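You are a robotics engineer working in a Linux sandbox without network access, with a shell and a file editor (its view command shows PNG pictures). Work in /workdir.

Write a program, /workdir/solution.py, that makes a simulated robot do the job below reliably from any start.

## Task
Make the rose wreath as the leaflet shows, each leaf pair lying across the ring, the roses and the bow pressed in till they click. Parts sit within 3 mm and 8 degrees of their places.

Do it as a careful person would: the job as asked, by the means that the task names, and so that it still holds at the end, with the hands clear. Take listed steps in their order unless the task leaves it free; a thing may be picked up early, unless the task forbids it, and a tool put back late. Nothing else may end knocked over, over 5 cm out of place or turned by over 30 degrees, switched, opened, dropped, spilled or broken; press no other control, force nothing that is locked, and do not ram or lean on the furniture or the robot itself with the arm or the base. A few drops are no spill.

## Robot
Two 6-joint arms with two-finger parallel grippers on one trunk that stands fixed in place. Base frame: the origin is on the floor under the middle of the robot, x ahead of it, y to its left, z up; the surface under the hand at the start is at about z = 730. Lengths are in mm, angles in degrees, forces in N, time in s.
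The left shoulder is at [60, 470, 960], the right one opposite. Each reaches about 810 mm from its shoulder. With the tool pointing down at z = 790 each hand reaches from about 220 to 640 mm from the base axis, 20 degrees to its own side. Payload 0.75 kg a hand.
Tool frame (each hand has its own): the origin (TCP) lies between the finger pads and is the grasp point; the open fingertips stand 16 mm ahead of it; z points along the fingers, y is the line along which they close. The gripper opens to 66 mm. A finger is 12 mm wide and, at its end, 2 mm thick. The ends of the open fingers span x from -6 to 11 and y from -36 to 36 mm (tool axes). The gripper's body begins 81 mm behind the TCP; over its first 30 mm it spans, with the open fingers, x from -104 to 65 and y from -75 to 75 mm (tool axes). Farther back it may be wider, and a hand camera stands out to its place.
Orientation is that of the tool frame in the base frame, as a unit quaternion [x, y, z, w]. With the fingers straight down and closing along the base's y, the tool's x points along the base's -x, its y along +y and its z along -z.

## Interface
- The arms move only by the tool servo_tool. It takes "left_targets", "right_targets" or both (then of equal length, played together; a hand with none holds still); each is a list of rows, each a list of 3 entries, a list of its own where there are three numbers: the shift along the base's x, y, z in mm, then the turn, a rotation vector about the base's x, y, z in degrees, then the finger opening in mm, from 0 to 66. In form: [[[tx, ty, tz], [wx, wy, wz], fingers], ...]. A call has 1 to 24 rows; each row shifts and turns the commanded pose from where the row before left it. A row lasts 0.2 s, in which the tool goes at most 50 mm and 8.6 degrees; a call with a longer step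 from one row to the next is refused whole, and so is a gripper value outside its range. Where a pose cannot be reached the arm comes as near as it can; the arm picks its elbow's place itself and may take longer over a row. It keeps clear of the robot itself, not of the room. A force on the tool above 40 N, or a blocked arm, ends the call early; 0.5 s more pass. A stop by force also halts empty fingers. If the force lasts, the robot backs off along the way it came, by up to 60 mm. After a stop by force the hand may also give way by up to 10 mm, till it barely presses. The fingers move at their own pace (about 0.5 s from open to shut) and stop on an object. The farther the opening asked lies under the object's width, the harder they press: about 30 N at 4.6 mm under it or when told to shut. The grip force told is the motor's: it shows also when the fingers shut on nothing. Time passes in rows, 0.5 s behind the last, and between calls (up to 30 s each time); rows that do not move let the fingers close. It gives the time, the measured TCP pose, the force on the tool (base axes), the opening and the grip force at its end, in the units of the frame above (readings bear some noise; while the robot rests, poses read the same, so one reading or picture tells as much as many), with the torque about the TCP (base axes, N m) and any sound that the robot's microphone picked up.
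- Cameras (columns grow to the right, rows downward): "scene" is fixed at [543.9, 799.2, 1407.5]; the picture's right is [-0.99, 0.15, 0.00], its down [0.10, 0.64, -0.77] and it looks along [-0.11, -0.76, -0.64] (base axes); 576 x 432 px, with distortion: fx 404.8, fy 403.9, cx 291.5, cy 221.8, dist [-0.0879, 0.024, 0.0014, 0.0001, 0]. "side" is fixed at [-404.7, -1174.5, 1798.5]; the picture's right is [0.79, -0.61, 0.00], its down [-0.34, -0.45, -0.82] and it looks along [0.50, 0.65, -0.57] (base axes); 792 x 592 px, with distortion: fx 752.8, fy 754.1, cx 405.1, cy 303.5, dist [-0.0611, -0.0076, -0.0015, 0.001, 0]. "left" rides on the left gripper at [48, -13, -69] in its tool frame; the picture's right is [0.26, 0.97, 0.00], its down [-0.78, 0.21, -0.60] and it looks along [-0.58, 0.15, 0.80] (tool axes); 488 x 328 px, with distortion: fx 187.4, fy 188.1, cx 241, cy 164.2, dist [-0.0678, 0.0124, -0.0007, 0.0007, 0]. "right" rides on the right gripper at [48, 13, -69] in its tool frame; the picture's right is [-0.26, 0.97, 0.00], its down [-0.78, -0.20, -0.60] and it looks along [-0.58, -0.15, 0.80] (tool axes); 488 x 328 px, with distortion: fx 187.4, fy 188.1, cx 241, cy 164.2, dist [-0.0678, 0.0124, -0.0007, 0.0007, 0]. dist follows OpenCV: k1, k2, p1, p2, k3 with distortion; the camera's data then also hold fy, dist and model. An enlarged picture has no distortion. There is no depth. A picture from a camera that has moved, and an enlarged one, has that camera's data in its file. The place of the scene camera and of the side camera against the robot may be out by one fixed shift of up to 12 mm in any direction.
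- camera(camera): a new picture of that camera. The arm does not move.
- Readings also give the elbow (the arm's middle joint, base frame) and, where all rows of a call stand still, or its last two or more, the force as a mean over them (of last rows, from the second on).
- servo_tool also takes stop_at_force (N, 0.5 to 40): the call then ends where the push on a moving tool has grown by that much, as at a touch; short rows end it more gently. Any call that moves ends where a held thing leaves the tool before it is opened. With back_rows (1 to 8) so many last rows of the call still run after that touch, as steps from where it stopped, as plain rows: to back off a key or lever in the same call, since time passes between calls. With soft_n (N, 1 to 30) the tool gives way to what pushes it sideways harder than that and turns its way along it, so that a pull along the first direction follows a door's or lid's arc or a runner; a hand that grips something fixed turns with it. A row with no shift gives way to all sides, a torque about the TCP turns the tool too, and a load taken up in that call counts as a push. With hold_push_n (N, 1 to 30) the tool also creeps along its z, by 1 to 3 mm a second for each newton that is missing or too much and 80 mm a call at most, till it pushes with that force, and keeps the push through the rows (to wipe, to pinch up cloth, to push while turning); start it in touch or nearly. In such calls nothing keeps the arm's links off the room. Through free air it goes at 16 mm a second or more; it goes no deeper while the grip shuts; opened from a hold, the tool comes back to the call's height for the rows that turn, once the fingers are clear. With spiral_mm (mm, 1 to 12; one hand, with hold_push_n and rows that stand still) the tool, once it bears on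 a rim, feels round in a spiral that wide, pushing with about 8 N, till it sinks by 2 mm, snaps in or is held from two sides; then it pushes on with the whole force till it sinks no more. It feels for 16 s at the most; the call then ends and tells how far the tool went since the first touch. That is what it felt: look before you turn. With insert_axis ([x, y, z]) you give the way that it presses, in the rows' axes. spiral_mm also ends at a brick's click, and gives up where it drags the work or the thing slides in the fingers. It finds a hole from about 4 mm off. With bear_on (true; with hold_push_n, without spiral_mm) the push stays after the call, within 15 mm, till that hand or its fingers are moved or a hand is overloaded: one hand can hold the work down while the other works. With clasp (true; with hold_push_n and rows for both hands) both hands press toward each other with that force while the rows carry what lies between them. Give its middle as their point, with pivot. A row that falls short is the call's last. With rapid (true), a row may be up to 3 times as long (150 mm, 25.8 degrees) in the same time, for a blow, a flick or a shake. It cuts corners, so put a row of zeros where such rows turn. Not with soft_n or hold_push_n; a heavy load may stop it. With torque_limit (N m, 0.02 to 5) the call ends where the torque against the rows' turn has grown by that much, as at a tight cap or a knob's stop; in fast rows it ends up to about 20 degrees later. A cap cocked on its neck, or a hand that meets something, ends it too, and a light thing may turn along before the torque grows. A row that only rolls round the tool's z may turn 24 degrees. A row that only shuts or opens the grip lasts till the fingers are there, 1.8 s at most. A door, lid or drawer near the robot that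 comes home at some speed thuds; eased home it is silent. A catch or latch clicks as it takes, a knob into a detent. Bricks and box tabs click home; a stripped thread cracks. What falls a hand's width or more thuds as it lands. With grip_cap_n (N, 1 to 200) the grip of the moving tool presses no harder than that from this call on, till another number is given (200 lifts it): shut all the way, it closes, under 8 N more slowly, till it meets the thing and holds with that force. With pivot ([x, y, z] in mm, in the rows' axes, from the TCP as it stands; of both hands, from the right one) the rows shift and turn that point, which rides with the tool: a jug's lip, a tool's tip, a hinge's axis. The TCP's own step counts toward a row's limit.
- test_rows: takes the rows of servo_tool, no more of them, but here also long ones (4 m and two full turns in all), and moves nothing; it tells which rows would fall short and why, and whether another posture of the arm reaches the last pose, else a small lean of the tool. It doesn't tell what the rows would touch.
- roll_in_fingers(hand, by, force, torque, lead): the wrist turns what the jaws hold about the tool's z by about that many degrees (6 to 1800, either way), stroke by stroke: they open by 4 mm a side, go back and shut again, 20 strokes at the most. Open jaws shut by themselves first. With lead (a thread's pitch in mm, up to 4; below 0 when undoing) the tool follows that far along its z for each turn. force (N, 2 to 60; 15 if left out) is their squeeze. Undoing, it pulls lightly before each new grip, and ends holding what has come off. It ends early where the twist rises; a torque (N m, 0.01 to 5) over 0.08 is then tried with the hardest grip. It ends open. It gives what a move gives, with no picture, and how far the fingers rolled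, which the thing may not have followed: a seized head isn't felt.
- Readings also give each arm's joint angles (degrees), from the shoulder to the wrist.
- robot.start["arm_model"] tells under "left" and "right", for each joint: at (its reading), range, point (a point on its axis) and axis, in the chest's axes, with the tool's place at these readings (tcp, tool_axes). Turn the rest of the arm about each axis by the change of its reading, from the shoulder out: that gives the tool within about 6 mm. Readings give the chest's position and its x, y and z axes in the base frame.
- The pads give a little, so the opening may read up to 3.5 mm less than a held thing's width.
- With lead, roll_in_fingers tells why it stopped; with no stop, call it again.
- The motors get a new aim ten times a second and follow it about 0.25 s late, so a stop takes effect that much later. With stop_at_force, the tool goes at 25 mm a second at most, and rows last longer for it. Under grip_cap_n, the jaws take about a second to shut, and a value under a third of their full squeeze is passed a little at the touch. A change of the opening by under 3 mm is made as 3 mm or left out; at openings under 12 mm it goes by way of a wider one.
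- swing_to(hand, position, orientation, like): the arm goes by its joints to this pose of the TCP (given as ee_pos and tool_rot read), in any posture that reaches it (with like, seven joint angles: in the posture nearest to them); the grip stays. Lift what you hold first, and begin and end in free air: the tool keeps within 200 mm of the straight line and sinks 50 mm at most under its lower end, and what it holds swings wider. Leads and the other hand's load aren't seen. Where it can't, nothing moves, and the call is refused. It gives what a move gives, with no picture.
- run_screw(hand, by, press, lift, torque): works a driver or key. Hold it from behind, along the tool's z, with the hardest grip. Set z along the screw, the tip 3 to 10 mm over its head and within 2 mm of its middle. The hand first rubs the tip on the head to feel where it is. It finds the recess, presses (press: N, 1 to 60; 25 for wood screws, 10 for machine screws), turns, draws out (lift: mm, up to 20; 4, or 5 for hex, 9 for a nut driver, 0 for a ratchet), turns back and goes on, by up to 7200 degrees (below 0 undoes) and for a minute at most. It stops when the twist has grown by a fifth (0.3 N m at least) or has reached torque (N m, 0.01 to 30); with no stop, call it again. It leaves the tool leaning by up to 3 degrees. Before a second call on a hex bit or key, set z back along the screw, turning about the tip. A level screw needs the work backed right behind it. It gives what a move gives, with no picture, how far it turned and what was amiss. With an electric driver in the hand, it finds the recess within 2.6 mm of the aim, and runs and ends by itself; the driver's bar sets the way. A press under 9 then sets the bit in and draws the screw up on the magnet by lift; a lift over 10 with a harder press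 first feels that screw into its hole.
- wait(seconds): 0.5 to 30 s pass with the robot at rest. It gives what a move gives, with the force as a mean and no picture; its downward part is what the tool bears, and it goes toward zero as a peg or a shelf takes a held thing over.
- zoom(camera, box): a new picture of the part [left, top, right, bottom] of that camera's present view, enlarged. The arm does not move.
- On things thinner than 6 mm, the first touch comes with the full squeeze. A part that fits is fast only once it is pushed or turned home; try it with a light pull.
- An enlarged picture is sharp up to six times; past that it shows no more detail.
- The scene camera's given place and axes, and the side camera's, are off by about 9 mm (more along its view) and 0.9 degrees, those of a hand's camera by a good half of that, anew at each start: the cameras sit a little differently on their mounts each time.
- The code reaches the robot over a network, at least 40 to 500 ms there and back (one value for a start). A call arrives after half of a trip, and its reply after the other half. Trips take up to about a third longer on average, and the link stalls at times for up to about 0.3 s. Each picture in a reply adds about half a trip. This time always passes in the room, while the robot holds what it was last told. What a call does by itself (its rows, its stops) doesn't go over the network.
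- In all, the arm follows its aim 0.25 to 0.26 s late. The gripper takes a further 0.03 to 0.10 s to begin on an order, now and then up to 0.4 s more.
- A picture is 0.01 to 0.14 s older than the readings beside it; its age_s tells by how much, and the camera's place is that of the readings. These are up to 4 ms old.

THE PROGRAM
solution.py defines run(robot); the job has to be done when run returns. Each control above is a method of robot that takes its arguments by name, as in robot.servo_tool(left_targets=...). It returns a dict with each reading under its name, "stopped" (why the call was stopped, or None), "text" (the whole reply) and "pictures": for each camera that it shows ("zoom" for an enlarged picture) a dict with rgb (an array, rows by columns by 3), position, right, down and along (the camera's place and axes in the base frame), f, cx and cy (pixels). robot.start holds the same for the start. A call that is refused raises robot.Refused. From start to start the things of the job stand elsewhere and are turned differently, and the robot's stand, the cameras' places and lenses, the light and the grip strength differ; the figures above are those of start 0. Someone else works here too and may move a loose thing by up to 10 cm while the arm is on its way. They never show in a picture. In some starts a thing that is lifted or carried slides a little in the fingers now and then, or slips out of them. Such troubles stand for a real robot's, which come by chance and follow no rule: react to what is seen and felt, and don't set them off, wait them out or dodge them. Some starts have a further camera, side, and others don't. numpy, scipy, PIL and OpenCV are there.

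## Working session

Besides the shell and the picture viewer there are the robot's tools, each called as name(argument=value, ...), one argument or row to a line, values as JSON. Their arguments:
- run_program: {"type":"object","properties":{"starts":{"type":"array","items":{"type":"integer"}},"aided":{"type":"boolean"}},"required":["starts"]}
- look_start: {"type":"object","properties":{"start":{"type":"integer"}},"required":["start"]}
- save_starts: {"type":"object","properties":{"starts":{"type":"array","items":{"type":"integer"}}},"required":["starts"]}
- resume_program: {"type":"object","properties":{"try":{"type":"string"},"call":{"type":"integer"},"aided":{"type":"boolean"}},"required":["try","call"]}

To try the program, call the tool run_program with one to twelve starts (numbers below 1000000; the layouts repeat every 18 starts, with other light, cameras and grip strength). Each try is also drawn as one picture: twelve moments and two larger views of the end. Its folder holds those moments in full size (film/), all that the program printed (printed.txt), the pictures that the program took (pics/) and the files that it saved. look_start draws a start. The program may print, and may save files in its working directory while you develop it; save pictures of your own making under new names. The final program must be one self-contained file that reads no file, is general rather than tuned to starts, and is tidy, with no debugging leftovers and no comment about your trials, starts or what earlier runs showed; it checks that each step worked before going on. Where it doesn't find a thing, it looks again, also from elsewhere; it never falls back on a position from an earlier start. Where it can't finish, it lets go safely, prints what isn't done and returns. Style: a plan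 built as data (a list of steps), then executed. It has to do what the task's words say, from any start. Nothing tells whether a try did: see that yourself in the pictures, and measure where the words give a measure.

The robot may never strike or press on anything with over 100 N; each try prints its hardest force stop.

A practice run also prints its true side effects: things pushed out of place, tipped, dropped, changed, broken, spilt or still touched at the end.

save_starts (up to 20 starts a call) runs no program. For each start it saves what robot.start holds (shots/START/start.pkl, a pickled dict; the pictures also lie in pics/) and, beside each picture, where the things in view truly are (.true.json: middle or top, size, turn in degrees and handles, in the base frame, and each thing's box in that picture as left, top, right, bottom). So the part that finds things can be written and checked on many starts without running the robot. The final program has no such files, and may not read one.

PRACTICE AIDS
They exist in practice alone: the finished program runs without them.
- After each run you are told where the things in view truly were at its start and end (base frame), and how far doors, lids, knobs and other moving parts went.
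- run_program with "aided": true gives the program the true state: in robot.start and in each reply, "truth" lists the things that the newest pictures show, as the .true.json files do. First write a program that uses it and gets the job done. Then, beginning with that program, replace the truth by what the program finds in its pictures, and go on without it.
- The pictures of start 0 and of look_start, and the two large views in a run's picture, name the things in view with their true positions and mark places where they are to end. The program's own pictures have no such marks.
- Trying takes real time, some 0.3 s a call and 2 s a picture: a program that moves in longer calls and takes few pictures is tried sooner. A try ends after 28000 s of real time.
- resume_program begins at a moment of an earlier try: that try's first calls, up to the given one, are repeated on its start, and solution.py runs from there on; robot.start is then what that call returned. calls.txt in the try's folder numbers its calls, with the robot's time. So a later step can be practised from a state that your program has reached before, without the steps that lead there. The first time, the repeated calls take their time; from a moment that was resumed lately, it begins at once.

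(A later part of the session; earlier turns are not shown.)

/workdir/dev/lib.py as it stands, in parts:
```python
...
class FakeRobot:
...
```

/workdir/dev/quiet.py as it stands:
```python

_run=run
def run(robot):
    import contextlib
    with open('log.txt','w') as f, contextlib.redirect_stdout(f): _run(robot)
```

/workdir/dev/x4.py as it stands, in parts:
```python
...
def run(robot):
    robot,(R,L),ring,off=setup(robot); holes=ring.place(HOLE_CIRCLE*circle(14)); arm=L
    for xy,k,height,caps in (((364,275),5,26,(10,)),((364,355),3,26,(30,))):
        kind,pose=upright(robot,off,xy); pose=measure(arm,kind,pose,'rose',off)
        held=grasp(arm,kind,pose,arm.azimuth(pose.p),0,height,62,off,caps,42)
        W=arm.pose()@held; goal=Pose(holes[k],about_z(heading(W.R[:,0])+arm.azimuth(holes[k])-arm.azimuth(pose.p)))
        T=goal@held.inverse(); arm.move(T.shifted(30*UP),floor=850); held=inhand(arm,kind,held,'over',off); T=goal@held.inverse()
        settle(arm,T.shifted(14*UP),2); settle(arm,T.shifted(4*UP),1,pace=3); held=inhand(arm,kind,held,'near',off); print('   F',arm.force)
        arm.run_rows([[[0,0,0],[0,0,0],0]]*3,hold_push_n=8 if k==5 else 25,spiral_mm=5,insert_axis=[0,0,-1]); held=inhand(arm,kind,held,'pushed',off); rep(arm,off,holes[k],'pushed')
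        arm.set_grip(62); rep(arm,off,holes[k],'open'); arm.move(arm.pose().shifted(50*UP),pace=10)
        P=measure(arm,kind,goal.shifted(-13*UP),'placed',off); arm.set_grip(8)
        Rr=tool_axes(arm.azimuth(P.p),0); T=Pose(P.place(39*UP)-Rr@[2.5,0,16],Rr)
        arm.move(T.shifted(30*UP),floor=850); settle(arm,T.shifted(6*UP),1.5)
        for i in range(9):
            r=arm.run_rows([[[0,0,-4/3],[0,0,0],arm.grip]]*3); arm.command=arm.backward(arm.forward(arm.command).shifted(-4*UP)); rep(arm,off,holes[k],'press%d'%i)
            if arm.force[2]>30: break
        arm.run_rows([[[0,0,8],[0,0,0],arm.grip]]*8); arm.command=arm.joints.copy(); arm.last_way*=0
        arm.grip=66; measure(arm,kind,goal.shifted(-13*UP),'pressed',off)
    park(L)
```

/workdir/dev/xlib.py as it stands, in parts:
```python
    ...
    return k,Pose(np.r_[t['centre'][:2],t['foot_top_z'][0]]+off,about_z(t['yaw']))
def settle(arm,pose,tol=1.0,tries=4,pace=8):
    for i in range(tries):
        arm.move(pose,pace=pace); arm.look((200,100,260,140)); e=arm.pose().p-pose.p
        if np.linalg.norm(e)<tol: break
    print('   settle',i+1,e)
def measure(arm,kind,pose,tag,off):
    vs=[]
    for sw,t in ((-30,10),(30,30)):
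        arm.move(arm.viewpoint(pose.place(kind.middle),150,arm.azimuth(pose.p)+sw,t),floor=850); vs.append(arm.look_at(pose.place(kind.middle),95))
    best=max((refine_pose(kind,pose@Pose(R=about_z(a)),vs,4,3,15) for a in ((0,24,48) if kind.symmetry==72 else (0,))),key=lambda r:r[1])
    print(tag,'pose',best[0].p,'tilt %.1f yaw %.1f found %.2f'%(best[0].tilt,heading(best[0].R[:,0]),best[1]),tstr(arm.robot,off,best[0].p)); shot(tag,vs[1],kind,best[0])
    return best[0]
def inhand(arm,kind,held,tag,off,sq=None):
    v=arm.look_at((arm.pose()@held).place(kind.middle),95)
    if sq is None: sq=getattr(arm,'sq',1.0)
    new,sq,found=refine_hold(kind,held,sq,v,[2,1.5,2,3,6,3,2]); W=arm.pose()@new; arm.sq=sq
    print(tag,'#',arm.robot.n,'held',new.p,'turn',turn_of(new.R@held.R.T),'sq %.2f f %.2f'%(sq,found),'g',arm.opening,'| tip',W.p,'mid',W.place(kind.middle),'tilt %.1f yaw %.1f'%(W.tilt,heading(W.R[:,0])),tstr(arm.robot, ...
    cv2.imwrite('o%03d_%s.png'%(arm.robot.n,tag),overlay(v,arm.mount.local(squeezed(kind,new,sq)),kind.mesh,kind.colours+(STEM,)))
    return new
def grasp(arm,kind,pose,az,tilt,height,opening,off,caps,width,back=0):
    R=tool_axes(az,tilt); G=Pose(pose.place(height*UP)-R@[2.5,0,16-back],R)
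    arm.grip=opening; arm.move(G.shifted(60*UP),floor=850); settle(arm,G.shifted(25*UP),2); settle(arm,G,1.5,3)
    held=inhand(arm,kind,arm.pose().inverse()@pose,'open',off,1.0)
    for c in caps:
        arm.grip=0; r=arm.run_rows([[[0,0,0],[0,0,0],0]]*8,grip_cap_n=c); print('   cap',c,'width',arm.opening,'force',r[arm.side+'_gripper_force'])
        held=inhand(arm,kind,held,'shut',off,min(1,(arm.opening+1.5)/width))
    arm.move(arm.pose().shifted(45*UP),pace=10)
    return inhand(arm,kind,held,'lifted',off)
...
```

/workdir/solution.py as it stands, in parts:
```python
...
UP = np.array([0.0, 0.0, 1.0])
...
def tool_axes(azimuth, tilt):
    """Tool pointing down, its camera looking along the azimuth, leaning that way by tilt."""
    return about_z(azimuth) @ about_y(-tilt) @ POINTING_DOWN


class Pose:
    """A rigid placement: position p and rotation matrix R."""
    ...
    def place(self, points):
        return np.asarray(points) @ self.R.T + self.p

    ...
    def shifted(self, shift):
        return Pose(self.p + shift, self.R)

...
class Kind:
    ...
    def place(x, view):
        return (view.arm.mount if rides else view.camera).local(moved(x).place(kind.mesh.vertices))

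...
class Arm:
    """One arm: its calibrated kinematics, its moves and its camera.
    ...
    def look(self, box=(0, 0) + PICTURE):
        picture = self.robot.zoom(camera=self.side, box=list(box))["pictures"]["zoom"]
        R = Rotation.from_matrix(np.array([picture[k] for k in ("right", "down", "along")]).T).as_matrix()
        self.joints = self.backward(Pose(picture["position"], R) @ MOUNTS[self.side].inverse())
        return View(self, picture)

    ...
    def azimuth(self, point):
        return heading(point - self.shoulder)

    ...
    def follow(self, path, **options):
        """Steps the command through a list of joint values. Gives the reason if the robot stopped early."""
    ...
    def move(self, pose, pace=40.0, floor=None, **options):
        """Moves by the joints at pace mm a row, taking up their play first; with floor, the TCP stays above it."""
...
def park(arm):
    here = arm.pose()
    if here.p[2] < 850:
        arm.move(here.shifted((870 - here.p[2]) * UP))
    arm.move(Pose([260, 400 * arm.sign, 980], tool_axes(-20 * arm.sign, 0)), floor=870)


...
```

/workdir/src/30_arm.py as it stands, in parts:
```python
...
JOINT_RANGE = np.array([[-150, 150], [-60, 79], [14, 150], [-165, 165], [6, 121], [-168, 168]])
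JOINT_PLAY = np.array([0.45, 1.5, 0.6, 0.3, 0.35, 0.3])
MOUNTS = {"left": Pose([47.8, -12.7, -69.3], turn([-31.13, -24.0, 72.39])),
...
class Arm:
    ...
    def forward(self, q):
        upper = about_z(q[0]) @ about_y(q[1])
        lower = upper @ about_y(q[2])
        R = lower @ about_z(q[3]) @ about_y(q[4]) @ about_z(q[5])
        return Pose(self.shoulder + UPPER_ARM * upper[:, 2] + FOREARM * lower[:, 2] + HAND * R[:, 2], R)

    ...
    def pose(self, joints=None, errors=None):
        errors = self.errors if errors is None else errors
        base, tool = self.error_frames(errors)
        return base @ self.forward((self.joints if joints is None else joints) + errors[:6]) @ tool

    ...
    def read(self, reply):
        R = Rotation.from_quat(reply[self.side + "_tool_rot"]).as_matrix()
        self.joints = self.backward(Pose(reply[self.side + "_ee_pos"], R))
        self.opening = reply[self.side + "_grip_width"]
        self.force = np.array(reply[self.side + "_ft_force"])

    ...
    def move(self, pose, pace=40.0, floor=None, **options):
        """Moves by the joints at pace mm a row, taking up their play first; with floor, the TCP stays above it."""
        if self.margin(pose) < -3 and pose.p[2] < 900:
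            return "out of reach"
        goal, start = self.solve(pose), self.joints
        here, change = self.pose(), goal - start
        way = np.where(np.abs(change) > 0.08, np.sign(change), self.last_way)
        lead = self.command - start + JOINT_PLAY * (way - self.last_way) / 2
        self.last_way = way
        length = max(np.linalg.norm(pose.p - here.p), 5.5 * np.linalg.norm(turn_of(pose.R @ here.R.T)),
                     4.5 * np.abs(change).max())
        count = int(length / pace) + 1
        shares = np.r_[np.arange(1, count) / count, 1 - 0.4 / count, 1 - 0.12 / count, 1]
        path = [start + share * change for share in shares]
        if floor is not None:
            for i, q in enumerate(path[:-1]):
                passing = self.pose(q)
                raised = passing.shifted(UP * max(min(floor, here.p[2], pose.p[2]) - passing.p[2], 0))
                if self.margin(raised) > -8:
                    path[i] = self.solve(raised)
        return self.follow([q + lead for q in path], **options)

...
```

run_program(
  starts=[0,5],
  aided=true,
)

```text
start 0: the program ran to its end; ended at 123 s after 150 calls; force stops 0; side effects: none; picture: runs/016_start0/film.png
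truly, at the start (base frame, mm): leaf pair middle [381.0, -189.0, 745.0], turned 33.0 degrees; leaf pair middle [593.0, -223.0, 752.0], turned 122.0 degrees; leaf pair middle [473.0, -225.0, 755.0], turned -90.0 degrees; leaf pair middle [535.0, -225.0, 755.0], turned -90.0 degrees; leaf pair middle [378.0, -376.0, 752.0], turned 96.0 degrees; leaf pair middle [496.0, -418.0, 746.0], turned -13.0 degrees; leaf pair middle [548.0, -360.0, 752.0], turned 12.0 degrees; ribbon bow middle [541.0, 198.0, 747.0], turned 152.0 degrees; pink rose middle [364.0, 355.0, 759.0], turned -90.0 degrees; red rose middle [578.0, 372.0, 756.0], turned -16.0 degrees; pink rose middle [499.0, 444.0, 750.0], turned -116.0 degrees; pink rose middle [364.0, 275.0, 759.0], turned -90.0 degrees; red rose middle [401.0, 448.0, 750.0], turned 36.0 degrees; pink rose middle [578.0, 276.0, 756.0], turned 130.0 degrees; wreath ring middle [483.0, 0.0, 744.0], turned -90.0 degrees; wreath project board middle [464.0, 0.0, 741.0], turned -90.0 degrees
truly, at the end (base frame, mm): leaf pair middle [381.0, -189.0, 745.0], turned 33.0 degrees; leaf pair middle [593.0, -223.0, 752.0], turned 122.0 degrees; leaf pair middle [473.0, -225.0, 755.0], turned -90.0 degrees; leaf pair middle [535.0, -225.0, 755.0], turned -90.0 degrees; leaf pair middle [378.0, -376.0, 752.0], turned 96.0 degrees; leaf pair middle [496.0, -418.0, 746.0], turned -13.0 degrees; leaf pair middle [548.0, -360.0, 752.0], turned 12.0 degrees; ribbon bow middle [541.0, 198.0, 747.0], turned 152.0 degrees; pink rose middle [364.0, 355.0, 759.0], turned -90.0 degrees; red rose middle [578.0, 372.0, 756.0], turned -16.0 degrees; pink rose middle [499.0, 444.0, 750.0], turned -116.0 degrees; pink rose middle [364.0, 275.0, 759.0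], turned -90.0 degrees; red rose middle [401.0, 448.0, 750.0], turned 36.0 degrees; pink rose middle [578.0, 276.0, 756.0], turned 130.0 degrees

start 5: the program ran to its end; ended at 184 s after 150 calls; force stops 0; side effects: none; picture: runs/016_start5/film.png
truly, at the start (base frame, mm): leaf pair middle [277.0, -111.0, 752.0], turned 102.0 degrees; leaf pair middle [454.0, -151.0, 749.0], turned 66.0 degrees; leaf pair middle [538.0, -203.0, 752.0], turned 169.0 degrees; leaf pair middle [519.0, -126.0, 752.0], turned -126.0 degrees; leaf pair middle [341.0, -344.0, 746.0], turned -173.0 degrees; leaf pair middle [320.0, -265.0, 752.0], turned -143.0 degrees; leaf pair middle [481.0, -283.0, 752.0], turned -22.0 degrees; ribbon bow middle [431.0, 274.0, 747.0], turned 67.0 degrees; pink rose middle [314.0, 454.0, 759.0], turned -90.0 degrees; red rose middle [340.0, 545.0, 750.0], turned 138.0 degrees; pink rose middle [448.0, 520.0, 750.0], turned 131.0 degrees; pink rose middle [314.0, 374.0, 759.0], turned -90.0 degrees; red rose middle [399.0, 375.0, 759.0], turned -90.0 degrees; pink rose middle [484.0, 375.0, 759.0], turned -90.0 degrees; wreath ring middle [433.0, 100.0, 744.0], turned -90.0 degrees; wreath project board middle [414.0, 100.0, 741.0], turned -90.0 degrees
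truly, at the end (base frame, mm): leaf pair middle [277.0, -111.0, 752.0], turned 102.0 degrees; leaf pair middle [454.0, -151.0, 749.0], turned 66.0 degrees; leaf pair middle [538.0, -203.0, 752.0], turned 169.0 degrees; leaf pair middle [519.0, -126.0, 752.0], turned -126.0 degrees; leaf pair middle [341.0, -344.0, 746.0], turned -173.0 degrees; leaf pair middle [320.0, -265.0, 752.0], turned -143.0 degrees; leaf pair middle [481.0, -283.0, 752.0], turned -22.0 degrees; ribbon bow middle [431.0, 274.0, 747.0], turned 67.0 degrees; pink rose middle [314.0, 454.0, 759.0], turned -90.0 degrees; red rose middle [340.0, 545.0, 750.0], turned 138.0 degrees; pink rose middle [448.0, 520.0, 750.0], turned 131.0 degrees; pink rose middle [314.0, 374.0, 759.0], turned -90.0 degrees; red rose middle [399.0, 375.0, 759.0], turned -90.0 degrees; pink rose middle [484.0, 375.0, 759.0], turned -90.0 degrees; wreath project board middle [414.0, 100.0, 741.0], turned -90.0 degrees; wreath ring middle [433.0, 100.0, 744.0], turned -90.0 degrees
```

```bash
cd /workdir; cat > dev/t.py <<'EOF'
import pickle,numpy as np
np.set_printoptions(suppress=True,linewidth=220,precision=2,formatter={'float':lambda v:'%5.2f'%v})
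for r,sl in (('016_start0',slice(0,24)),('016_start5',slice(48,72))):
    for l in pickle.load(open('/workdir/runs/%s/log.pkl'%r,'rb'))[sl]:
        print(l['side'][0],l['tag'][:5].ljust(5),'want',np.clip(l['goal']-l['q0'],-9,9),'miss',l['q1']-l['goal'],'lag',l['c1']-l['q1'],'%.1f'%np.linalg.norm(l['err']))
EOF
python dev/t.py
```

```text
r big   want [ 9.00  9.00 -9.00 -1.15 -9.00  0.79] miss [ 0.18  0.65  1.14  0.32 -0.43 -0.53] lag [ 0.98  1.07 -0.54 -1.62 -1.34  1.68] 11.4
r down  want [-0.18  3.18  1.37 -0.32 -5.91  0.53] miss [ 0.15 -0.21  0.05  0.04 -0.00 -0.30] lag [ 0.38  1.28  0.01 -1.66 -1.34  1.98] 1.6
r down  want [-0.15  3.32  1.28 -0.04 -4.44  0.30] miss [-0.08 -0.13  0.49  0.05 -0.67 -0.23] lag [ 0.46  1.41 -0.48 -1.71 -0.67  2.21] 1.4
r fine0 want [-0.52  1.01 -0.91  1.33  0.20 -0.76] miss [ 0.06 -0.02  0.06 -0.02  0.38  0.45] lag [ 0.40  1.43 -1.14 -1.39 -0.70  1.46] 1.8
r fine1 want [-0.06  0.02 -0.06  0.02 -0.38 -0.45] miss [ 0.03  0.17 -0.14  0.09 -0.31  0.22] lag [ 0.37  1.26 -0.99 -1.49 -0.74  1.24] 1.8
r fine2 want [-0.03 -0.17  0.14 -0.09  0.31 -0.22] miss [ 0.02 -0.49  0.08 -0.05  0.32 -0.45] lag [ 0.35  0.25 -0.47 -1.74 -0.71  1.69] 2.9
r fine0 want [ 0.44  0.03 -0.56 -0.95  1.11  1.80] miss [-0.27 -0.04  0.03  0.34 -0.10 -0.65] lag [ 1.06  0.28 -1.11 -2.08 -0.61  2.64] 0.8
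r fine1 want [ 0.27  0.04 -0.03 -0.34  0.10  0.65] miss [ 0.04 -0.09 -0.03 -0.04  0.18  0.10] lag [ 1.03  0.38 -1.07 -2.04 -0.78  2.54] 0.8
r fine2 want [-0.04  0.09  0.03  0.04 -0.18 -0.10] miss [ 0.08  0.57 -0.06 -0.26 -0.51  0.40] lag [ 0.94  1.31 -1.01 -1.77 -0.62  1.84] 3.5
r fine0 want [-0.06 -1.51  1.37 -0.26 -0.59  0.02] miss [ 0.13 -0.34 -0.08  0.16  0.14 -0.18] lag [ 0.81  0.15 -0.33 -1.93 -0.77  2.02] 2.9
r fine1 want [-0.13  0.34  0.08 -0.16 -0.14  0.18] miss [-0.21  0.29  0.18 -0.15 -0.20  0.08] lag [ 0.58  1.36 -0.51 -1.78 -0.57  2.24] 3.3
r fine2 want [ 0.21 -0.29 -0.18  0.15  0.20 -0.08] miss [ 0.11 -0.29 -0.05  0.14  0.59  0.01] lag [ 0.92  0.15 -1.06 -1.62 -0.81  1.93] 2.5
r big   want [ 9.00  9.00 -9.00  0.00  9.00  9.00] miss [ 0.21  0.34  1.61 -0.39 -1.78  1.20] lag [ 0.71  1.31 -2.67 -1.23  0.97  1.03] 11.7
r down  want [-0.21  1.36  1.99  0.39 -3.53 -1.20] miss [ 0.17  0.02 -0.27 -0.29 -0.13  0.64] lag [ 0.09  1.29 -1.80 -0.94  0.74  0.10] 2.2
r down  want [-0.17  1.63  2.07  0.29 -3.32 -0.64] miss [ 0.07  0.25 -0.31 -0.11  0.47 -0.47] lag [ 0.02  1.04 -1.49 -0.84  0.27  0.57] 1.1
r fine0 want [ 0.27 -2.86  4.57 -1.10 -4.78  3.10] miss [-0.15 -0.03  0.08 -0.08 -0.23 -0.37] lag [ 0.61 -0.43 -1.56 -1.05  0.50  1.24] 1.7
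r fine1 want [ 0.15  0.03 -0.08  0.08  0.23  0.37] miss [-0.01 -0.08  0.24  0.22 -0.24  0.18] lag [ 0.63 -0.35 -1.81 -0.98  1.08  1.06] 0.8
r fine2 want [ 0.01  0.08 -0.24 -0.22  0.24 -0.18] miss [ 0.12 -0.06  0.12 -0.23  0.10  0.20] lag [ 0.50  1.21 -2.53 -1.05  0.98  0.56] 0.9
r fine0 want [-1.10  3.56 -6.20  3.06  6.57 -2.77] miss [ 0.02 -0.16  0.33  0.13 -0.15  0.11] lag [ 0.03  1.37 -2.86 -0.88  1.13  0.45] 1.0
r fine1 want [-0.02  0.16 -0.33 -0.13  0.15 -0.11] miss [ 0.03  0.13 -0.15  0.08  0.06  0.12] lag [ 0.00  1.25 -2.70 -1.26  1.07  0.33] 0.7
r fine2 want [-0.03 -0.13  0.15 -0.08 -0.06 -0.12] miss [ 0.02  0.19 -0.44 -0.20  0.58  0.15] lag [-0.02 -0.44 -1.67 -1.07  0.49  0.18] 0.7
r fine0 want [ 1.12 -1.13  1.96 -1.29 -3.43  1.89] miss [-0.22 -0.21  0.38  0.13 -0.69 -0.60] lag [ 0.66 -0.23 -2.05 -1.19  0.83  1.08] 2.0
r fine1 want [ 0.22  0.21 -0.38 -0.13  0.69  0.60] miss [ 0.20 -0.11  0.23 -0.18  0.00  0.20] lag [ 0.46  1.38 -2.88 -1.01  1.18  0.88] 1.6
r fine2 want [-0.20  0.11 -0.23  0.18 -0.00 -0.20] miss [ 0.16  0.10 -0.28 -0.16  0.41  0.20] lag [-0.15  1.28 -2.60 -0.56  0.78  0.38] 1.1
l big   want [-9.00  9.00 -9.00 -0.52  9.00 -2.11] miss [ 0.00  0.52  0.92  0.23 -0.94 -0.29] lag [-0.25  0.78 -1.89 -0.12  0.85 -0.08] 9.9
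l down  want [-0.00  1.19  2.68 -0.23 -4.37  0.29] miss [ 0.01  0.19 -0.48 -0.08  0.11  0.14] lag [-0.26  0.60 -0.81 -0.04  0.39  0.08] 1.6
l down  want [-0.01  1.46  2.27  0.08 -3.56 -0.14] miss [ 0.01 -0.48  0.53 -0.10 -0.51  0.12] lag [-0.26  1.08 -1.34  0.06  0.91 -0.33] 2.0
l fine0 want [-0.51  0.39 -0.09  0.57  0.82  0.88] miss [ 0.13  0.28 -0.08 -0.02  0.53 -0.08] lag [-0.39  0.80 -1.86  0.37  0.72  0.05] 3.3
l fine1 want [-0.13 -0.28  0.08  0.02 -0.53  0.08] miss [-0.09  0.09 -0.06  0.09 -0.21 -0.10] lag [-0.30 -0.79 -1.80  0.29  0.58  0.14] 1.2
l fine2 want [ 0.09 -0.09  0.06 -0.09  0.21  0.10] miss [-0.08 -0.01 -0.14 -0.01  0.05 -0.10] lag [ 0.22 -0.78 -1.66 -0.01  0.89  0.24] 1.2
l fine0 want [ 0.70 -1.48  2.32 -0.96 -1.83 -1.07] miss [-0.07  0.03 -0.04  0.01 -0.13  0.49] lag [ 0.30 -0.82 -1.02 -0.02  0.67 -0.55] 0.9
l fine1 want [ 0.07 -0.03  0.04 -0.01  0.13 -0.49] miss [-0.05 -0.15  0.26  0.08 -0.00 -0.10] lag [ 0.34 -0.66 -1.27 -0.10  1.02 -0.45] 1.0
l fine2 want [ 0.05  0.15 -0.26 -0.08  0.00  0.10] miss [-0.01  0.18 -0.25  0.04  0.69 -0.13] lag [ 0.36  0.66 -1.62 -0.14  0.33 -0.02] 1.6
l fine0 want [ 0.15  0.96 -1.67  0.56  0.27 -0.53] miss [ 0.04 -0.03 -0.02 -0.03  0.08  0.07] lag [ 0.32  0.70 -1.60  0.19  0.25 -0.40] 0.5
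l fine1 want [-0.04  0.03  0.02  0.03 -0.08 -0.07] miss [ 0.06  0.05 -0.13  0.02 -0.55  0.05] lag [ 0.26  0.65 -1.48  0.17  0.45 -0.44] 2.5
l fine2 want [-0.06 -0.05  0.13 -0.02  0.55 -0.05] miss [ 0.07  0.06  0.36  0.16 -0.08 -0.07] lag [ 0.19  0.59 -1.24  0.01  0.87 -0.38] 3.1
l big   want [ 1.33  5.15 -9.00 -9.00 -9.00  9.00] miss [ 0.18  1.00 -1.65 -1.22  1.57 -0.05] lag [ 0.01 -0.41 -0.19  0.94 -1.05 -0.03] 2.7
l down  want [-0.18  0.70  5.11  0.13 -6.41  2.16] miss [ 0.20 -0.02 -0.33  0.10  0.32  0.57] lag [-0.64 -0.39  0.74  1.14 -1.36 -0.60] 3.0
l down  want [-0.20  1.74  1.84 -0.93 -3.32  0.87] miss [ 0.04 -0.21  0.33 -0.37 -0.18  0.05] lag [-0.68 -0.18  0.41  1.21 -1.19 -0.65] 1.0
l fine0 want [-0.39 -0.11  1.10  1.30 -1.60 -0.98] miss [-0.11  0.01  0.31  0.22 -0.10  0.05] lag [-0.57 -1.69  0.10  1.29 -1.09 -1.00] 2.6
l fine1 want [ 0.11 -0.01 -0.31 -0.22  0.10 -0.05] miss [-0.09  0.04  0.09 -0.11 -0.04  0.02] lag [-0.03 -1.73 -0.59  1.09 -0.70 -1.02] 1.6
l fine2 want [ 0.09 -0.04 -0.09  0.11  0.04 -0.02] miss [ 0.04 -0.00 -0.21 -0.13  0.32  0.03] lag [-0.07 -1.72 -0.38  1.52 -1.03 -1.05] 1.1
l fine0 want [ 0.38 -0.37 -0.63 -0.59  1.66  2.60] miss [-0.04  0.19 -0.31  0.12  0.02 -0.21] lag [-0.03 -1.91 -0.08  1.09 -1.05 -0.54] 0.8
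l fine1 want [ 0.04 -0.19  0.31 -0.12 -0.02  0.21] miss [ 0.06 -0.05  0.35 -0.29 -0.16  0.30] lag [-0.09 -1.86  0.18  1.38 -0.88 -0.85] 1.4
l fine2 want [-0.06  0.05 -0.35  0.29  0.16 -0.30] miss [ 0.07 -0.14 -0.22  0.45  0.42 -0.16] lag [-0.16 -1.72 -0.20  1.23 -1.30 -0.98] 2.7
l fine0 want [-0.03  1.99 -2.28  0.12 -0.25 -2.74] miss [ 0.04  0.05  0.20  0.08 -0.51  0.41] lag [-0.20 -0.27 -0.40  1.16 -1.14 -1.39] 1.8
l fine1 want [-0.04 -0.05 -0.20 -0.08  0.51 -0.41] miss [ 0.05  0.17 -0.08 -0.05  0.05  0.08] lag [-0.25 -0.44 -0.32  1.21 -0.85 -1.47] 1.5
l fine2 want [-0.05 -0.17  0.08  0.05 -0.05 -0.08] miss [ 0.05  0.20 -0.16 -0.05  0.35 -0.32] lag [-0.29 -2.14  0.44  1.26 -1.19 -1.16] 1.9
```

```bash
cd /workdir; cat > dev/t.py <<'EOF'
import pickle,numpy as np,cv2
np.set_printoptions(suppress=True,linewidth=220,precision=2,formatter={'float':lambda v:'%5.2f'%v})
R=[[] for j in range(6)]
for r in ('016_start0','016_start5'):
    L=pickle.load(open('/workdir/runs/%s/log.pkl'%r,'rb'))
    for b in range(6):
        l=L[b*12+1:b*12+12]; q0,q1,c0,c1=[np.array([x[k] for x in l]) for k in ('q0','q1','c0','c1')]
        W=[];S=[]
        for j in range(6):
            d=(q1-q0)[:,j]; m=np.abs(d)>0.12; A=np.c_[np.ones(m.sum()),np.sign(d[m])/2]; y=(c1-q1)[m,j]
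            x=np.linalg.lstsq(A,y,rcond=None)[0]; W.append(x[1]); res=y-A@x; S.append(res.std())
            R[j]+=[(r+str(b//3),q,e,dd) for q,e,dd in zip(q1[m,j],res,d[m])]
        print(r,l[0]['side'][0],'play',np.array(W),'sd',np.array(S),q1[-1].round(0))
for j in range(6):
    best=[]
    for P in np.r_[np.arange(0.3,2,0.002),np.arange(2,20,0.02)]:
        s=0
        for g in set(x[0] for x in R[j]):
            q,e=np.array([x[1:3] for x in R[j] if x[0]==g]).T; s+=2*abs((e*np.exp(2j*np.pi*q/P)).sum())**2/len(q)
        best.append((s/sum(x[2]**2 for x in R[j]),P))
    e,d=np.array([x[2:] for x in R[j]]).T
    print(j,np.array(sorted(best)[::-1][:3]).ravel(),'res*sign by step',[round(np.mean((e*np.sign(d))[(abs(d)>a)&(abs(d)<=b)]),2) for a,b in ((0,.3),(.3,.7),(.7,1.5),(1.5,30))])
EOF
python dev/t.py 2>&1 | grep -v Warn
```

```text
  return _methods._mean(a, axis=axis, dtype=dtype,
  ret = ret.dtype.type(ret / rcount)
016_start0 r play [ 0.52  1.16  0.72  0.34  0.06  0.65] sd [ 0.07  0.06  0.15  0.15  0.20  0.30] [28.00 27.00 105.00 -0.00 48.00 -0.00]
016_start0 r play [ 0.54  1.58  0.80  0.18  0.35  0.69] sd [ 0.07  0.11  0.33  0.06  0.23  0.16] [43.00 60.00 46.00 -0.00 74.00 21.00]
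016_start0 r play [ 0.48  2.01  0.95  0.21  0.22  0.42] sd [ 0.03  0.10  0.40  0.16  0.28  0.22] [52.00 68.00 37.00 -24.00 53.00 51.00]
016_start0 l play [ 0.53  1.10  0.84  0.21  0.31  0.35] sd [ 0.08  0.12  0.21  0.12  0.21  0.32] [-28.00 29.00 104.00  0.00 49.00 -31.00]
016_start0 l play [ 0.80  1.49  0.05  0.24 -0.01  0.53] sd [ 0.04  0.18  0.09  0.12  0.32  0.07] [-42.00 59.00 48.00  0.00 73.00 -34.00]
016_start0 l play [ 0.75  1.63  0.73  0.03  0.05  0.24] sd [ 0.01  0.08  0.28  0.12  0.21  0.18] [-40.00 69.00 34.00 -21.00 53.00 45.00]
016_start5 r play [ 0.56  1.13  0.88  0.32  0.32  0.77] sd [ 0.10  0.10  0.11  0.16  0.13  0.20] [28.00 27.00 106.00 -0.00 48.00  0.00]
016_start5 r play [ 0.53  1.79  0.46  0.33  0.20  0.70] sd [ 0.04  0.14  0.22  0.10  0.10  0.14] [43.00 60.00 46.00  0.00 73.00 21.00]
016_start5 r play [ 0.58  2.07  1.26  0.44  0.07  0.77] sd [ 0.03  0.11  0.42  0.17  0.31  0.24] [52.00 68.00 37.00 -24.00 53.00 51.00]
016_start5 l play [ 0.53  1.21  0.85  0.04  0.09  0.16] sd [ 0.07  0.06  0.10  0.14  0.10  0.07] [-28.00 29.00 104.00  1.00 49.00 -31.00]
016_start5 l play [ 0.65  1.53  0.56  0.22  0.08  0.53] sd [ 0.03  0.14  0.17  0.12  0.25  0.05] [-42.00 59.00 48.00  0.00 73.00 -34.00]
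016_start5 l play [ 0.57  1.57  0.69  0.01  0.05  0.54] sd [ 0.04  0.08  0.20  0.09  0.15  0.17] [-40.00 69.00 34.00 -21.00 54.00 45.00]
0 [ 0.29  0.91  0.28  0.91  0.28  0.92] res*sign by step [np.float64(0.0), np.float64(-0.01), np.float64(0.03), np.float64(nan)]
1 [ 0.21  1.05  0.20  1.05  0.20  1.05] res*sign by step [np.float64(0.0), np.float64(-0.01), np.float64(0.01), np.float64(-0.01)]
2 [ 0.30  1.56  0.30  1.56  0.30  1.56] res*sign by step [np.float64(-0.05), np.float64(0.05), np.float64(-0.02), np.float64(0.01)]
3 [ 0.25  0.40  0.23  0.43  0.23  1.35] res*sign by step [np.float64(-0.03), np.float64(-0.01), np.float64(0.02), np.float64(0.06)]
4 [ 0.17  1.45  0.17  1.45  0.17  1.37] res*sign by step [np.float64(0.02), np.float64(-0.0), np.float64(-0.02), np.float64(0.01)]
5 [ 0.20  0.34  0.19  0.33  0.19  1.00] res*sign by step [np.float64(-0.0), np.float64(-0.01), np.float64(-0.02), np.float64(0.05)]
```

```bash
cd /workdir; cat > dev/x5.py <<'EOF'
def run(robot):
    np.set_printoptions(formatter={'float':lambda v:'%5.2f'%v})
    a=Arm(robot,'right'); park(Arm(robot,'left'))
    p=np.array([470,-100,830.]); P=Pose(p,tool_axes(a.azimuth(p),0)); a.move(P.shifted(40*UP)); a.move(P,pace=8); a.look((200,100,260,140))
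    for j,step,n,rows in ((4,0.15,10,1),(4,-0.15,10,3),(3,0.15,8,1),(1,0.1,8,1),(2,0.3,8,1),(4,0,4,1)):
        out=[]; q0=a.joints.copy()
        for i in range(n):
            c=a.command.copy(); c[j]+=step; a.follow([c]*rows); a.look((200,100,260,140)); out.append(a.joints-q0); q0=a.joints.copy()
        print('joint',j,'step',step); out=np.array(out)
        for k in range(5): 
            if k==j or np.abs(out[:,k]).max()>0.04: print('  ',k,out[:,k])
EOF
cat src/*.py dev/xlib.py dev/x5.py dev/quiet.py > solution.py
```

```text
(no output)
```

resume_program(
  try="016_start0",
  call=0,
)

```text
refused: call: 1 to 150 in that try
```

```bash
cd /workdir; cat runs/017_start0/log.txt
```

```text
cat: runs/017_start0/log.txt: No such file or directory
```

run_program(
  starts=[0],
  aided=true,
)

```text
start 0: the program ran to its end; ended at 52 s after 100 calls; force stops 0; side effects: none; picture: runs/017_start0/film.png
truly, at the start (base frame, mm): leaf pair middle [381.0, -189.0, 745.0], turned 33.0 degrees; leaf pair middle [593.0, -223.0, 752.0], turned 122.0 degrees; leaf pair middle [473.0, -225.0, 755.0], turned -90.0 degrees; leaf pair middle [535.0, -225.0, 755.0], turned -90.0 degrees; leaf pair middle [378.0, -376.0, 752.0], turned 96.0 degrees; leaf pair middle [496.0, -418.0, 746.0], turned -13.0 degrees; leaf pair middle [548.0, -360.0, 752.0], turned 12.0 degrees; ribbon bow middle [541.0, 198.0, 747.0], turned 152.0 degrees; pink rose middle [364.0, 355.0, 759.0], turned -90.0 degrees; red rose middle [578.0, 372.0, 756.0], turned -16.0 degrees; pink rose middle [499.0, 444.0, 750.0], turned -116.0 degrees; pink rose middle [364.0, 275.0, 759.0], turned -90.0 degrees; red rose middle [401.0, 448.0, 750.0], turned 36.0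 degrees; pink rose middle [578.0, 276.0, 756.0], turned 130.0 degrees; wreath ring middle [483.0, 0.0, 744.0], turned -90.0 degrees; wreath project board middle [464.0, 0.0, 741.0], turned -90.0 degrees
truly, at the end (base frame, mm): leaf pair middle [381.0, -189.0, 745.0], turned 33.0 degrees; leaf pair middle [593.0, -223.0, 752.0], turned 122.0 degrees; leaf pair middle [473.0, -225.0, 755.0], turned -90.0 degrees; leaf pair middle [535.0, -225.0, 755.0], turned -90.0 degrees; leaf pair middle [378.0, -376.0, 752.0], turned 96.0 degrees; leaf pair middle [496.0, -418.0, 746.0], turned -13.0 degrees; leaf pair middle [548.0, -360.0, 752.0], turned 12.0 degrees; ribbon bow middle [541.0, 198.0, 747.0], turned 152.0 degrees; pink rose middle [364.0, 355.0, 759.0], turned -90.0 degrees; red rose middle [578.0, 372.0, 756.0], turned -16.0 degrees; pink rose middle [499.0, 444.0, 750.0], turned -116.0 degrees; pink rose middle [364.0, 275.0, 759.0], turned -90.0 degrees; red rose middle [401.0, 448.0, 750.0], turned 36.0 degrees; pink rose middle [578.0, 276.0, 756.0], turned 130.0 degrees; wreath ring middle [483.0, 0.0, 744.0], turned -90.0 degrees; wreath project board middle [464.0, 0.0, 741.0], turned -90.0 degrees
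```

```bash
cd /workdir; cat $(ls -d runs/*_start0 | tail -1)/log.txt
```

```text
joint 4 step 0.15
   0 [-0.02  0.01  0.01 -0.02  0.00  0.04  0.01 -0.00  0.01  0.01]
   1 [-0.04  0.02  0.02  0.01  0.00 -0.07  0.09  0.02  0.00 -0.05]
   2 [ 0.64  0.35 -0.03  0.00 -0.00  0.22 -0.10 -0.04  0.11  0.07]
   3 [ 0.10  0.01  0.10 -0.10 -0.00 -0.05  0.13 -0.06 -0.01 -0.05]
   4 [-0.49 -0.15  0.43  0.13  0.00 -0.05  0.52  0.12 -0.10 -0.00]
joint 4 step -0.15
   1 [-0.01  0.03 -0.03  0.05  0.00 -0.02  0.01  0.01 -0.05 -0.00]
   2 [ 0.02 -0.05 -0.40  0.10  0.00  0.03 -0.02 -0.03 -0.14 -0.01]
   3 [-0.00  0.02 -0.02 -0.14 -0.00 -0.00  0.03  0.00  0.04  0.00]
   4 [ 0.01  0.24  0.35 -0.83  0.03 -0.02 -0.13  0.04 -0.14  0.02]
joint 3 step 0.15
   0 [-0.00  0.01  0.01  0.01  0.01 -0.04  0.01  0.00]
   1 [ 0.03  0.00  0.01 -0.01  0.02  0.08  0.02  0.00]
   2 [-0.01  0.01  0.00  0.03 -0.03 -0.15 -0.03  0.00]
   3 [ 0.06  0.00  0.44  0.01  0.01  0.42  0.01  0.00]
   4 [-0.33 -0.05 -0.03 -0.02  0.01  0.05  0.02  0.00]
joint 1 step 0.1
   1 [ 0.01 -0.09  0.02  0.00 -0.00  0.02  0.39  0.18]
   2 [-0.00  0.15 -0.04  0.18  0.05  0.00 -0.12  0.06]
   3 [ 0.00  0.05  0.01 -0.01  0.00  0.00  0.14 -0.00]
   4 [-0.03  0.13  0.02 -0.39 -0.02 -0.17  0.53 -0.05]
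joint 2 step 0.3
   1 [ 0.03  0.05  0.02 -0.07  0.05  0.08 -0.03  0.06]
   2 [ 0.10  0.05  0.38  0.81  0.10  0.55  0.23  0.25]
   3 [-0.01  0.01 -0.05  0.03  0.02  0.05  0.06  0.03]
   4 [-0.35  0.19 -0.11 -0.31  0.37 -0.18 -0.11 -0.14]
joint 4 step 0
   4 [ 0.00 -0.00 -0.01 -0.00]
```

```bash
cd /workdir; sed -i 's/for j,step,n,rows in .*/for j,step,n,rows in ((4,0.4,9,1),(4,-0.8,9,1),(4,1.5,7,1),(3,0.8,8,1),(1,0.3,9,1),(2,-0.6,8,1),(0,0.3,8,1),(5,0.3,8,1)):/; s/for k in range(5): /for k in range(6): /; s/>0.04/>0.09/' dev/x5.py; cat src/*.py dev/xlib.py dev/x5.py dev/quiet.py > solution.py
```

```text
(no output)
```

run_program(
  starts=[0],
  aided=true,
)

```text
start 0: the program ran to its end; ended at 63 s after 136 calls; force stops 0; side effects: none; picture: runs/018_start0/film.png
truly, at the start (base frame, mm): leaf pair middle [381.0, -189.0, 745.0], turned 33.0 degrees; leaf pair middle [593.0, -223.0, 752.0], turned 122.0 degrees; leaf pair middle [473.0, -225.0, 755.0], turned -90.0 degrees; leaf pair middle [535.0, -225.0, 755.0], turned -90.0 degrees; leaf pair middle [378.0, -376.0, 752.0], turned 96.0 degrees; leaf pair middle [496.0, -418.0, 746.0], turned -13.0 degrees; leaf pair middle [548.0, -360.0, 752.0], turned 12.0 degrees; ribbon bow middle [541.0, 198.0, 747.0], turned 152.0 degrees; pink rose middle [364.0, 355.0, 759.0], turned -90.0 degrees; red rose middle [578.0, 372.0, 756.0], turned -16.0 degrees; pink rose middle [499.0, 444.0, 750.0], turned -116.0 degrees; pink rose middle [364.0, 275.0, 759.0], turned -90.0 degrees; red rose middle [401.0, 448.0, 750.0], turned 36.0 degrees; pink rose middle [578.0, 276.0, 756.0], turned 130.0 degrees; wreath ring middle [483.0, 0.0, 744.0], turned -90.0 degrees; wreath project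 board middle [464.0, 0.0, 741.0], turned -90.0 degrees
truly, at the end (base frame, mm): leaf pair middle [381.0, -189.0, 745.0], turned 33.0 degrees; leaf pair middle [593.0, -223.0, 752.0], turned 122.0 degrees; leaf pair middle [473.0, -225.0, 755.0], turned -90.0 degrees; leaf pair middle [535.0, -225.0, 755.0], turned -90.0 degrees; leaf pair middle [378.0, -376.0, 752.0], turned 96.0 degrees; leaf pair middle [496.0, -418.0, 746.0], turned -13.0 degrees; leaf pair middle [548.0, -360.0, 752.0], turned 12.0 degrees; ribbon bow middle [541.0, 198.0, 747.0], turned 152.0 degrees; pink rose middle [364.0, 355.0, 759.0], turned -90.0 degrees; red rose middle [578.0, 372.0, 756.0], turned -16.0 degrees; pink rose middle [499.0, 444.0, 750.0], turned -116.0 degrees; pink rose middle [364.0, 275.0, 759.0], turned -90.0 degrees; red rose middle [401.0, 448.0, 750.0], turned 36.0 degrees; pink rose middle [578.0, 276.0, 756.0], turned 130.0 degrees; wreath ring middle [483.0, 0.0, 744.0], turned -90.0 degrees; wreath project board middle [464.0, 0.0, 741.0], turned -90.0 degrees
```

```bash
cd /workdir; cat $(ls -d runs/*_start0 | tail -1)/log.txt
```

```text
joint 4 step 0.4
   0 [-0.01  0.01  0.14  0.01  0.01  0.03 -0.00 -0.03  0.01]
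   2 [ 0.33  0.16 -0.04  0.05  0.02  0.04  0.01  0.16  0.01]
   3 [ 0.01  0.00 -0.31  0.00 -0.01  0.00 -0.00  0.01 -0.01]
   4 [-0.04  0.04  0.85  0.32  0.22  0.40  0.29  0.64  0.08]
joint 4 step -0.8
   2 [ 0.10 -0.01 -0.00  0.02 -0.05 -0.03  0.03  0.02 -0.08]
   3 [ 0.05 -0.10  0.02  0.04 -0.03  0.02  0.04 -0.04 -0.01]
   4 [-0.31 -0.68 -1.18 -0.05 -1.23 -1.11 -0.04 -1.19 -0.92]
joint 4 step 1.5
   2 [ 0.10 -0.18  0.03  0.43  0.02 -0.13 -0.02]
   4 [ 1.34  1.42  1.36  1.20  1.55  1.80  1.60]
joint 3 step 0.8
   2 [-0.08  0.15 -0.03 -0.08 -0.09 -0.06  0.07 -0.03]
   3 [ 0.41  0.77  0.88  0.70  0.85  0.79  0.62  1.13]
   4 [ 0.20 -0.49  0.47 -0.33  0.41 -0.23  0.15  0.01]
   5 [-0.05  0.10  0.07  0.01  0.04  0.04 -0.06 -0.01]
joint 1 step 0.3
   1 [-0.00  0.19  0.08  0.63  0.13  0.29  0.01  0.34  0.26]
   2 [ 0.02 -0.09  0.09 -0.15  0.12  0.06  0.21  0.28 -0.06]
   3 [ 0.03 -0.02 -0.00  0.02 -0.05 -0.01 -0.03  0.10 -0.03]
   4 [-0.23  0.07 -0.30  0.31 -0.09 -0.10 -0.14 -0.07  0.05]
joint 2 step -0.6
   1 [ 0.29  0.18 -0.03  0.02  0.00  0.21 -0.02  0.03]
   2 [-0.26 -1.10 -0.21 -0.31 -1.09 -1.01  0.02 -0.68]
   4 [ 0.16  0.25 -0.17 -0.58  0.61  0.08 -0.29 -0.10]
joint 0 step 0.3
   0 [ 0.01  0.30  0.29  0.32  0.30  0.31  0.37  0.35]
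   2 [-0.02 -0.16 -0.49 -0.09 -0.04  0.11  0.05 -0.09]
   4 [-0.04 -0.07  0.74 -0.33  0.07  0.11 -0.07  0.14]
joint 5 step 0.3
   2 [ 0.04 -0.00  0.06  0.07 -0.03  0.09  0.03  0.09]
   4 [-0.02 -0.37 -0.10  0.44 -0.37 -0.08  0.46 -0.55]
   5 [-0.00  0.29  0.05  0.34  0.29  0.52  0.37  0.34]
```

```bash
cd /workdir; python - <<'EOF'
import pickle,numpy as np,sys
sys.path.insert(0,'dev')
from lib import *
st=pickle.load(open('/workdir/shots/0/start.pkl','rb'))
for r in ('016_start0','016_start5'):
    L=pickle.load(open('/workdir/runs/%s/log.pkl'%r,'rb')); A={h:Arm(FakeRobot(st),h) for h in ('left','right')}
    d=np.array([A[l['side']].forward(l['q1']).p-A[l['side']].forward(l['qr']).p for l in L]); print(d.mean(0),d.std(0),np.std([l['q1']-l['qr'] for l in L],0))
s=open('/workdir/src/30_arm.py').read()
s=s.replace("JOINT_PLAY = np.array([0.45, 1.5, 0.6, 0.3, 0.35, 0.3])","JOINT_PLAY, PLAY_BY_REACH = np.array([0.55, 0.45, 0.7, 0.2, 0.15, 0.45]), np.array([0, 0.002, 0, 0, 0, 0])\nJOINT_SLACK = np.array([0.05, 0.07, 0.12, 0.1, 0.1, 0.3])")
s=s.replace('''        way = np.where(np.abs(change) > 0.08, np.sign(change), self.last_way)
        lead = self.command - start + JOINT_PLAY * (way - self.last_way) / 2
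''','''        way = np.where(np.abs(change) > JOINT_SLACK, np.sign(change), self.last_way)
        play = JOINT_PLAY + PLAY_BY_REACH * np.linalg.norm((here.p - self.shoulder)[:2])
        lead = self.command - start + play * (way - self.last_way) / 2
''')
open('/workdir/src/30_arm.py','w').write(s)
s=open('/workdir/dev/xlib.py').read()
i=s.index('def settle'); j=s.index('def measure')
s=s[:i]+'''def settle(arm,pose,tol=1.0,tries=8,pace=8,point=(2.5,0,20)):
    point=np.array(point,float); arm.move(pose,pace=pace); es=[]
    for i in range(tries):
        T=arm.pose(); e=pose.place(point)-T.place(point); es.append(round(float(np.linalg.norm(e)),1))
        if np.linalg.norm(e)<tol: break
        arm.move(T.shifted(0.8*e),pace=pace)
    print('   settle',es)
'''+s[j:]
s=s.replace("settle(arm,G,1.5,3)","settle(arm,G,1.3)").replace("'g',arm.opening,'| tip'","'g',arm.opening,arm.robot.last[arm.side+'_gripper_force'],'| tip'")
open('/workdir/dev/xlib.py','w').write(s)
EOF
sed -i 's/((364,275),5,26,(10,)),((364,355),3,26,(30,))/((364,275),5,21,(10,)),((364,355),3,22,(30,))/' dev/x4.py; cat src/*.py dev/xlib.py dev/x4.py dev/quiet.py > solution.py
```

```text
[-0.67 -0.25  0.93] [0.17 0.31 0.71] [0.04 0.07 0.16 0.07 0.16 0.09]
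[-0.28 -0.49  0.77] [0.21 0.26 0.56] [0.03 0.09 0.23 0.07 0.2  0.09]
```

run_program(
  starts=[0],
  aided=true,
)

```text
start 0: the program ran to its end; ended at 186 s after 125 calls; force stops 0; side effects: none; picture: runs/019_start0/film.png
truly, at the start (base frame, mm): leaf pair middle [381.0, -189.0, 745.0], turned 33.0 degrees; leaf pair middle [593.0, -223.0, 752.0], turned 122.0 degrees; leaf pair middle [473.0, -225.0, 755.0], turned -90.0 degrees; leaf pair middle [535.0, -225.0, 755.0], turned -90.0 degrees; leaf pair middle [378.0, -376.0, 752.0], turned 96.0 degrees; leaf pair middle [496.0, -418.0, 746.0], turned -13.0 degrees; leaf pair middle [548.0, -360.0, 752.0], turned 12.0 degrees; ribbon bow middle [541.0, 198.0, 747.0], turned 152.0 degrees; pink rose middle [364.0, 355.0, 759.0], turned -90.0 degrees; red rose middle [578.0, 372.0, 756.0], turned -16.0 degrees; pink rose middle [499.0, 444.0, 750.0], turned -116.0 degrees; pink rose middle [364.0, 275.0, 759.0], turned -90.0 degrees; red rose middle [401.0, 448.0, 750.0], turned 36.0 degrees; pink rose middle [578.0, 276.0, 756.0], turned 130.0 degrees; wreath ring middle [483.0, 0.0, 744.0], turned -90.0 degrees; wreath project board middle [464.0, 0.0, 741.0], turned -90.0 degrees
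truly, at the end (base frame, mm): leaf pair middle [382.0, -190.0, 745.0], turned 33.0 degrees; leaf pair middle [594.0, -224.0, 752.0], turned 122.0 degrees; leaf pair middle [474.0, -226.0, 755.0], turned -90.0 degrees; leaf pair middle [536.0, -226.0, 755.0], turned -90.0 degrees; leaf pair middle [379.0, -377.0, 752.0], turned 96.0 degrees; leaf pair middle [496.0, -418.0, 746.0], turned -13.0 degrees; leaf pair middle [549.0, -361.0, 752.0], turned 12.0 degrees; ribbon bow middle [542.0, 197.0, 747.0], turned 152.0 degrees; pink rose middle [489.0, 96.0, 759.0], turned -114.0 degrees; red rose middle [579.0, 371.0, 756.0], turned -16.0 degrees; pink rose middle [499.0, 444.0, 750.0], turned -116.0 degrees; pink rose middle [404.0, 76.0, 759.0], turned -90.0 degrees; red rose middle [401.0, 448.0, 750.0], turned 36.0 degrees; pink rose middle [580.0, 274.0, 756.0], turned 130.0 degrees
```

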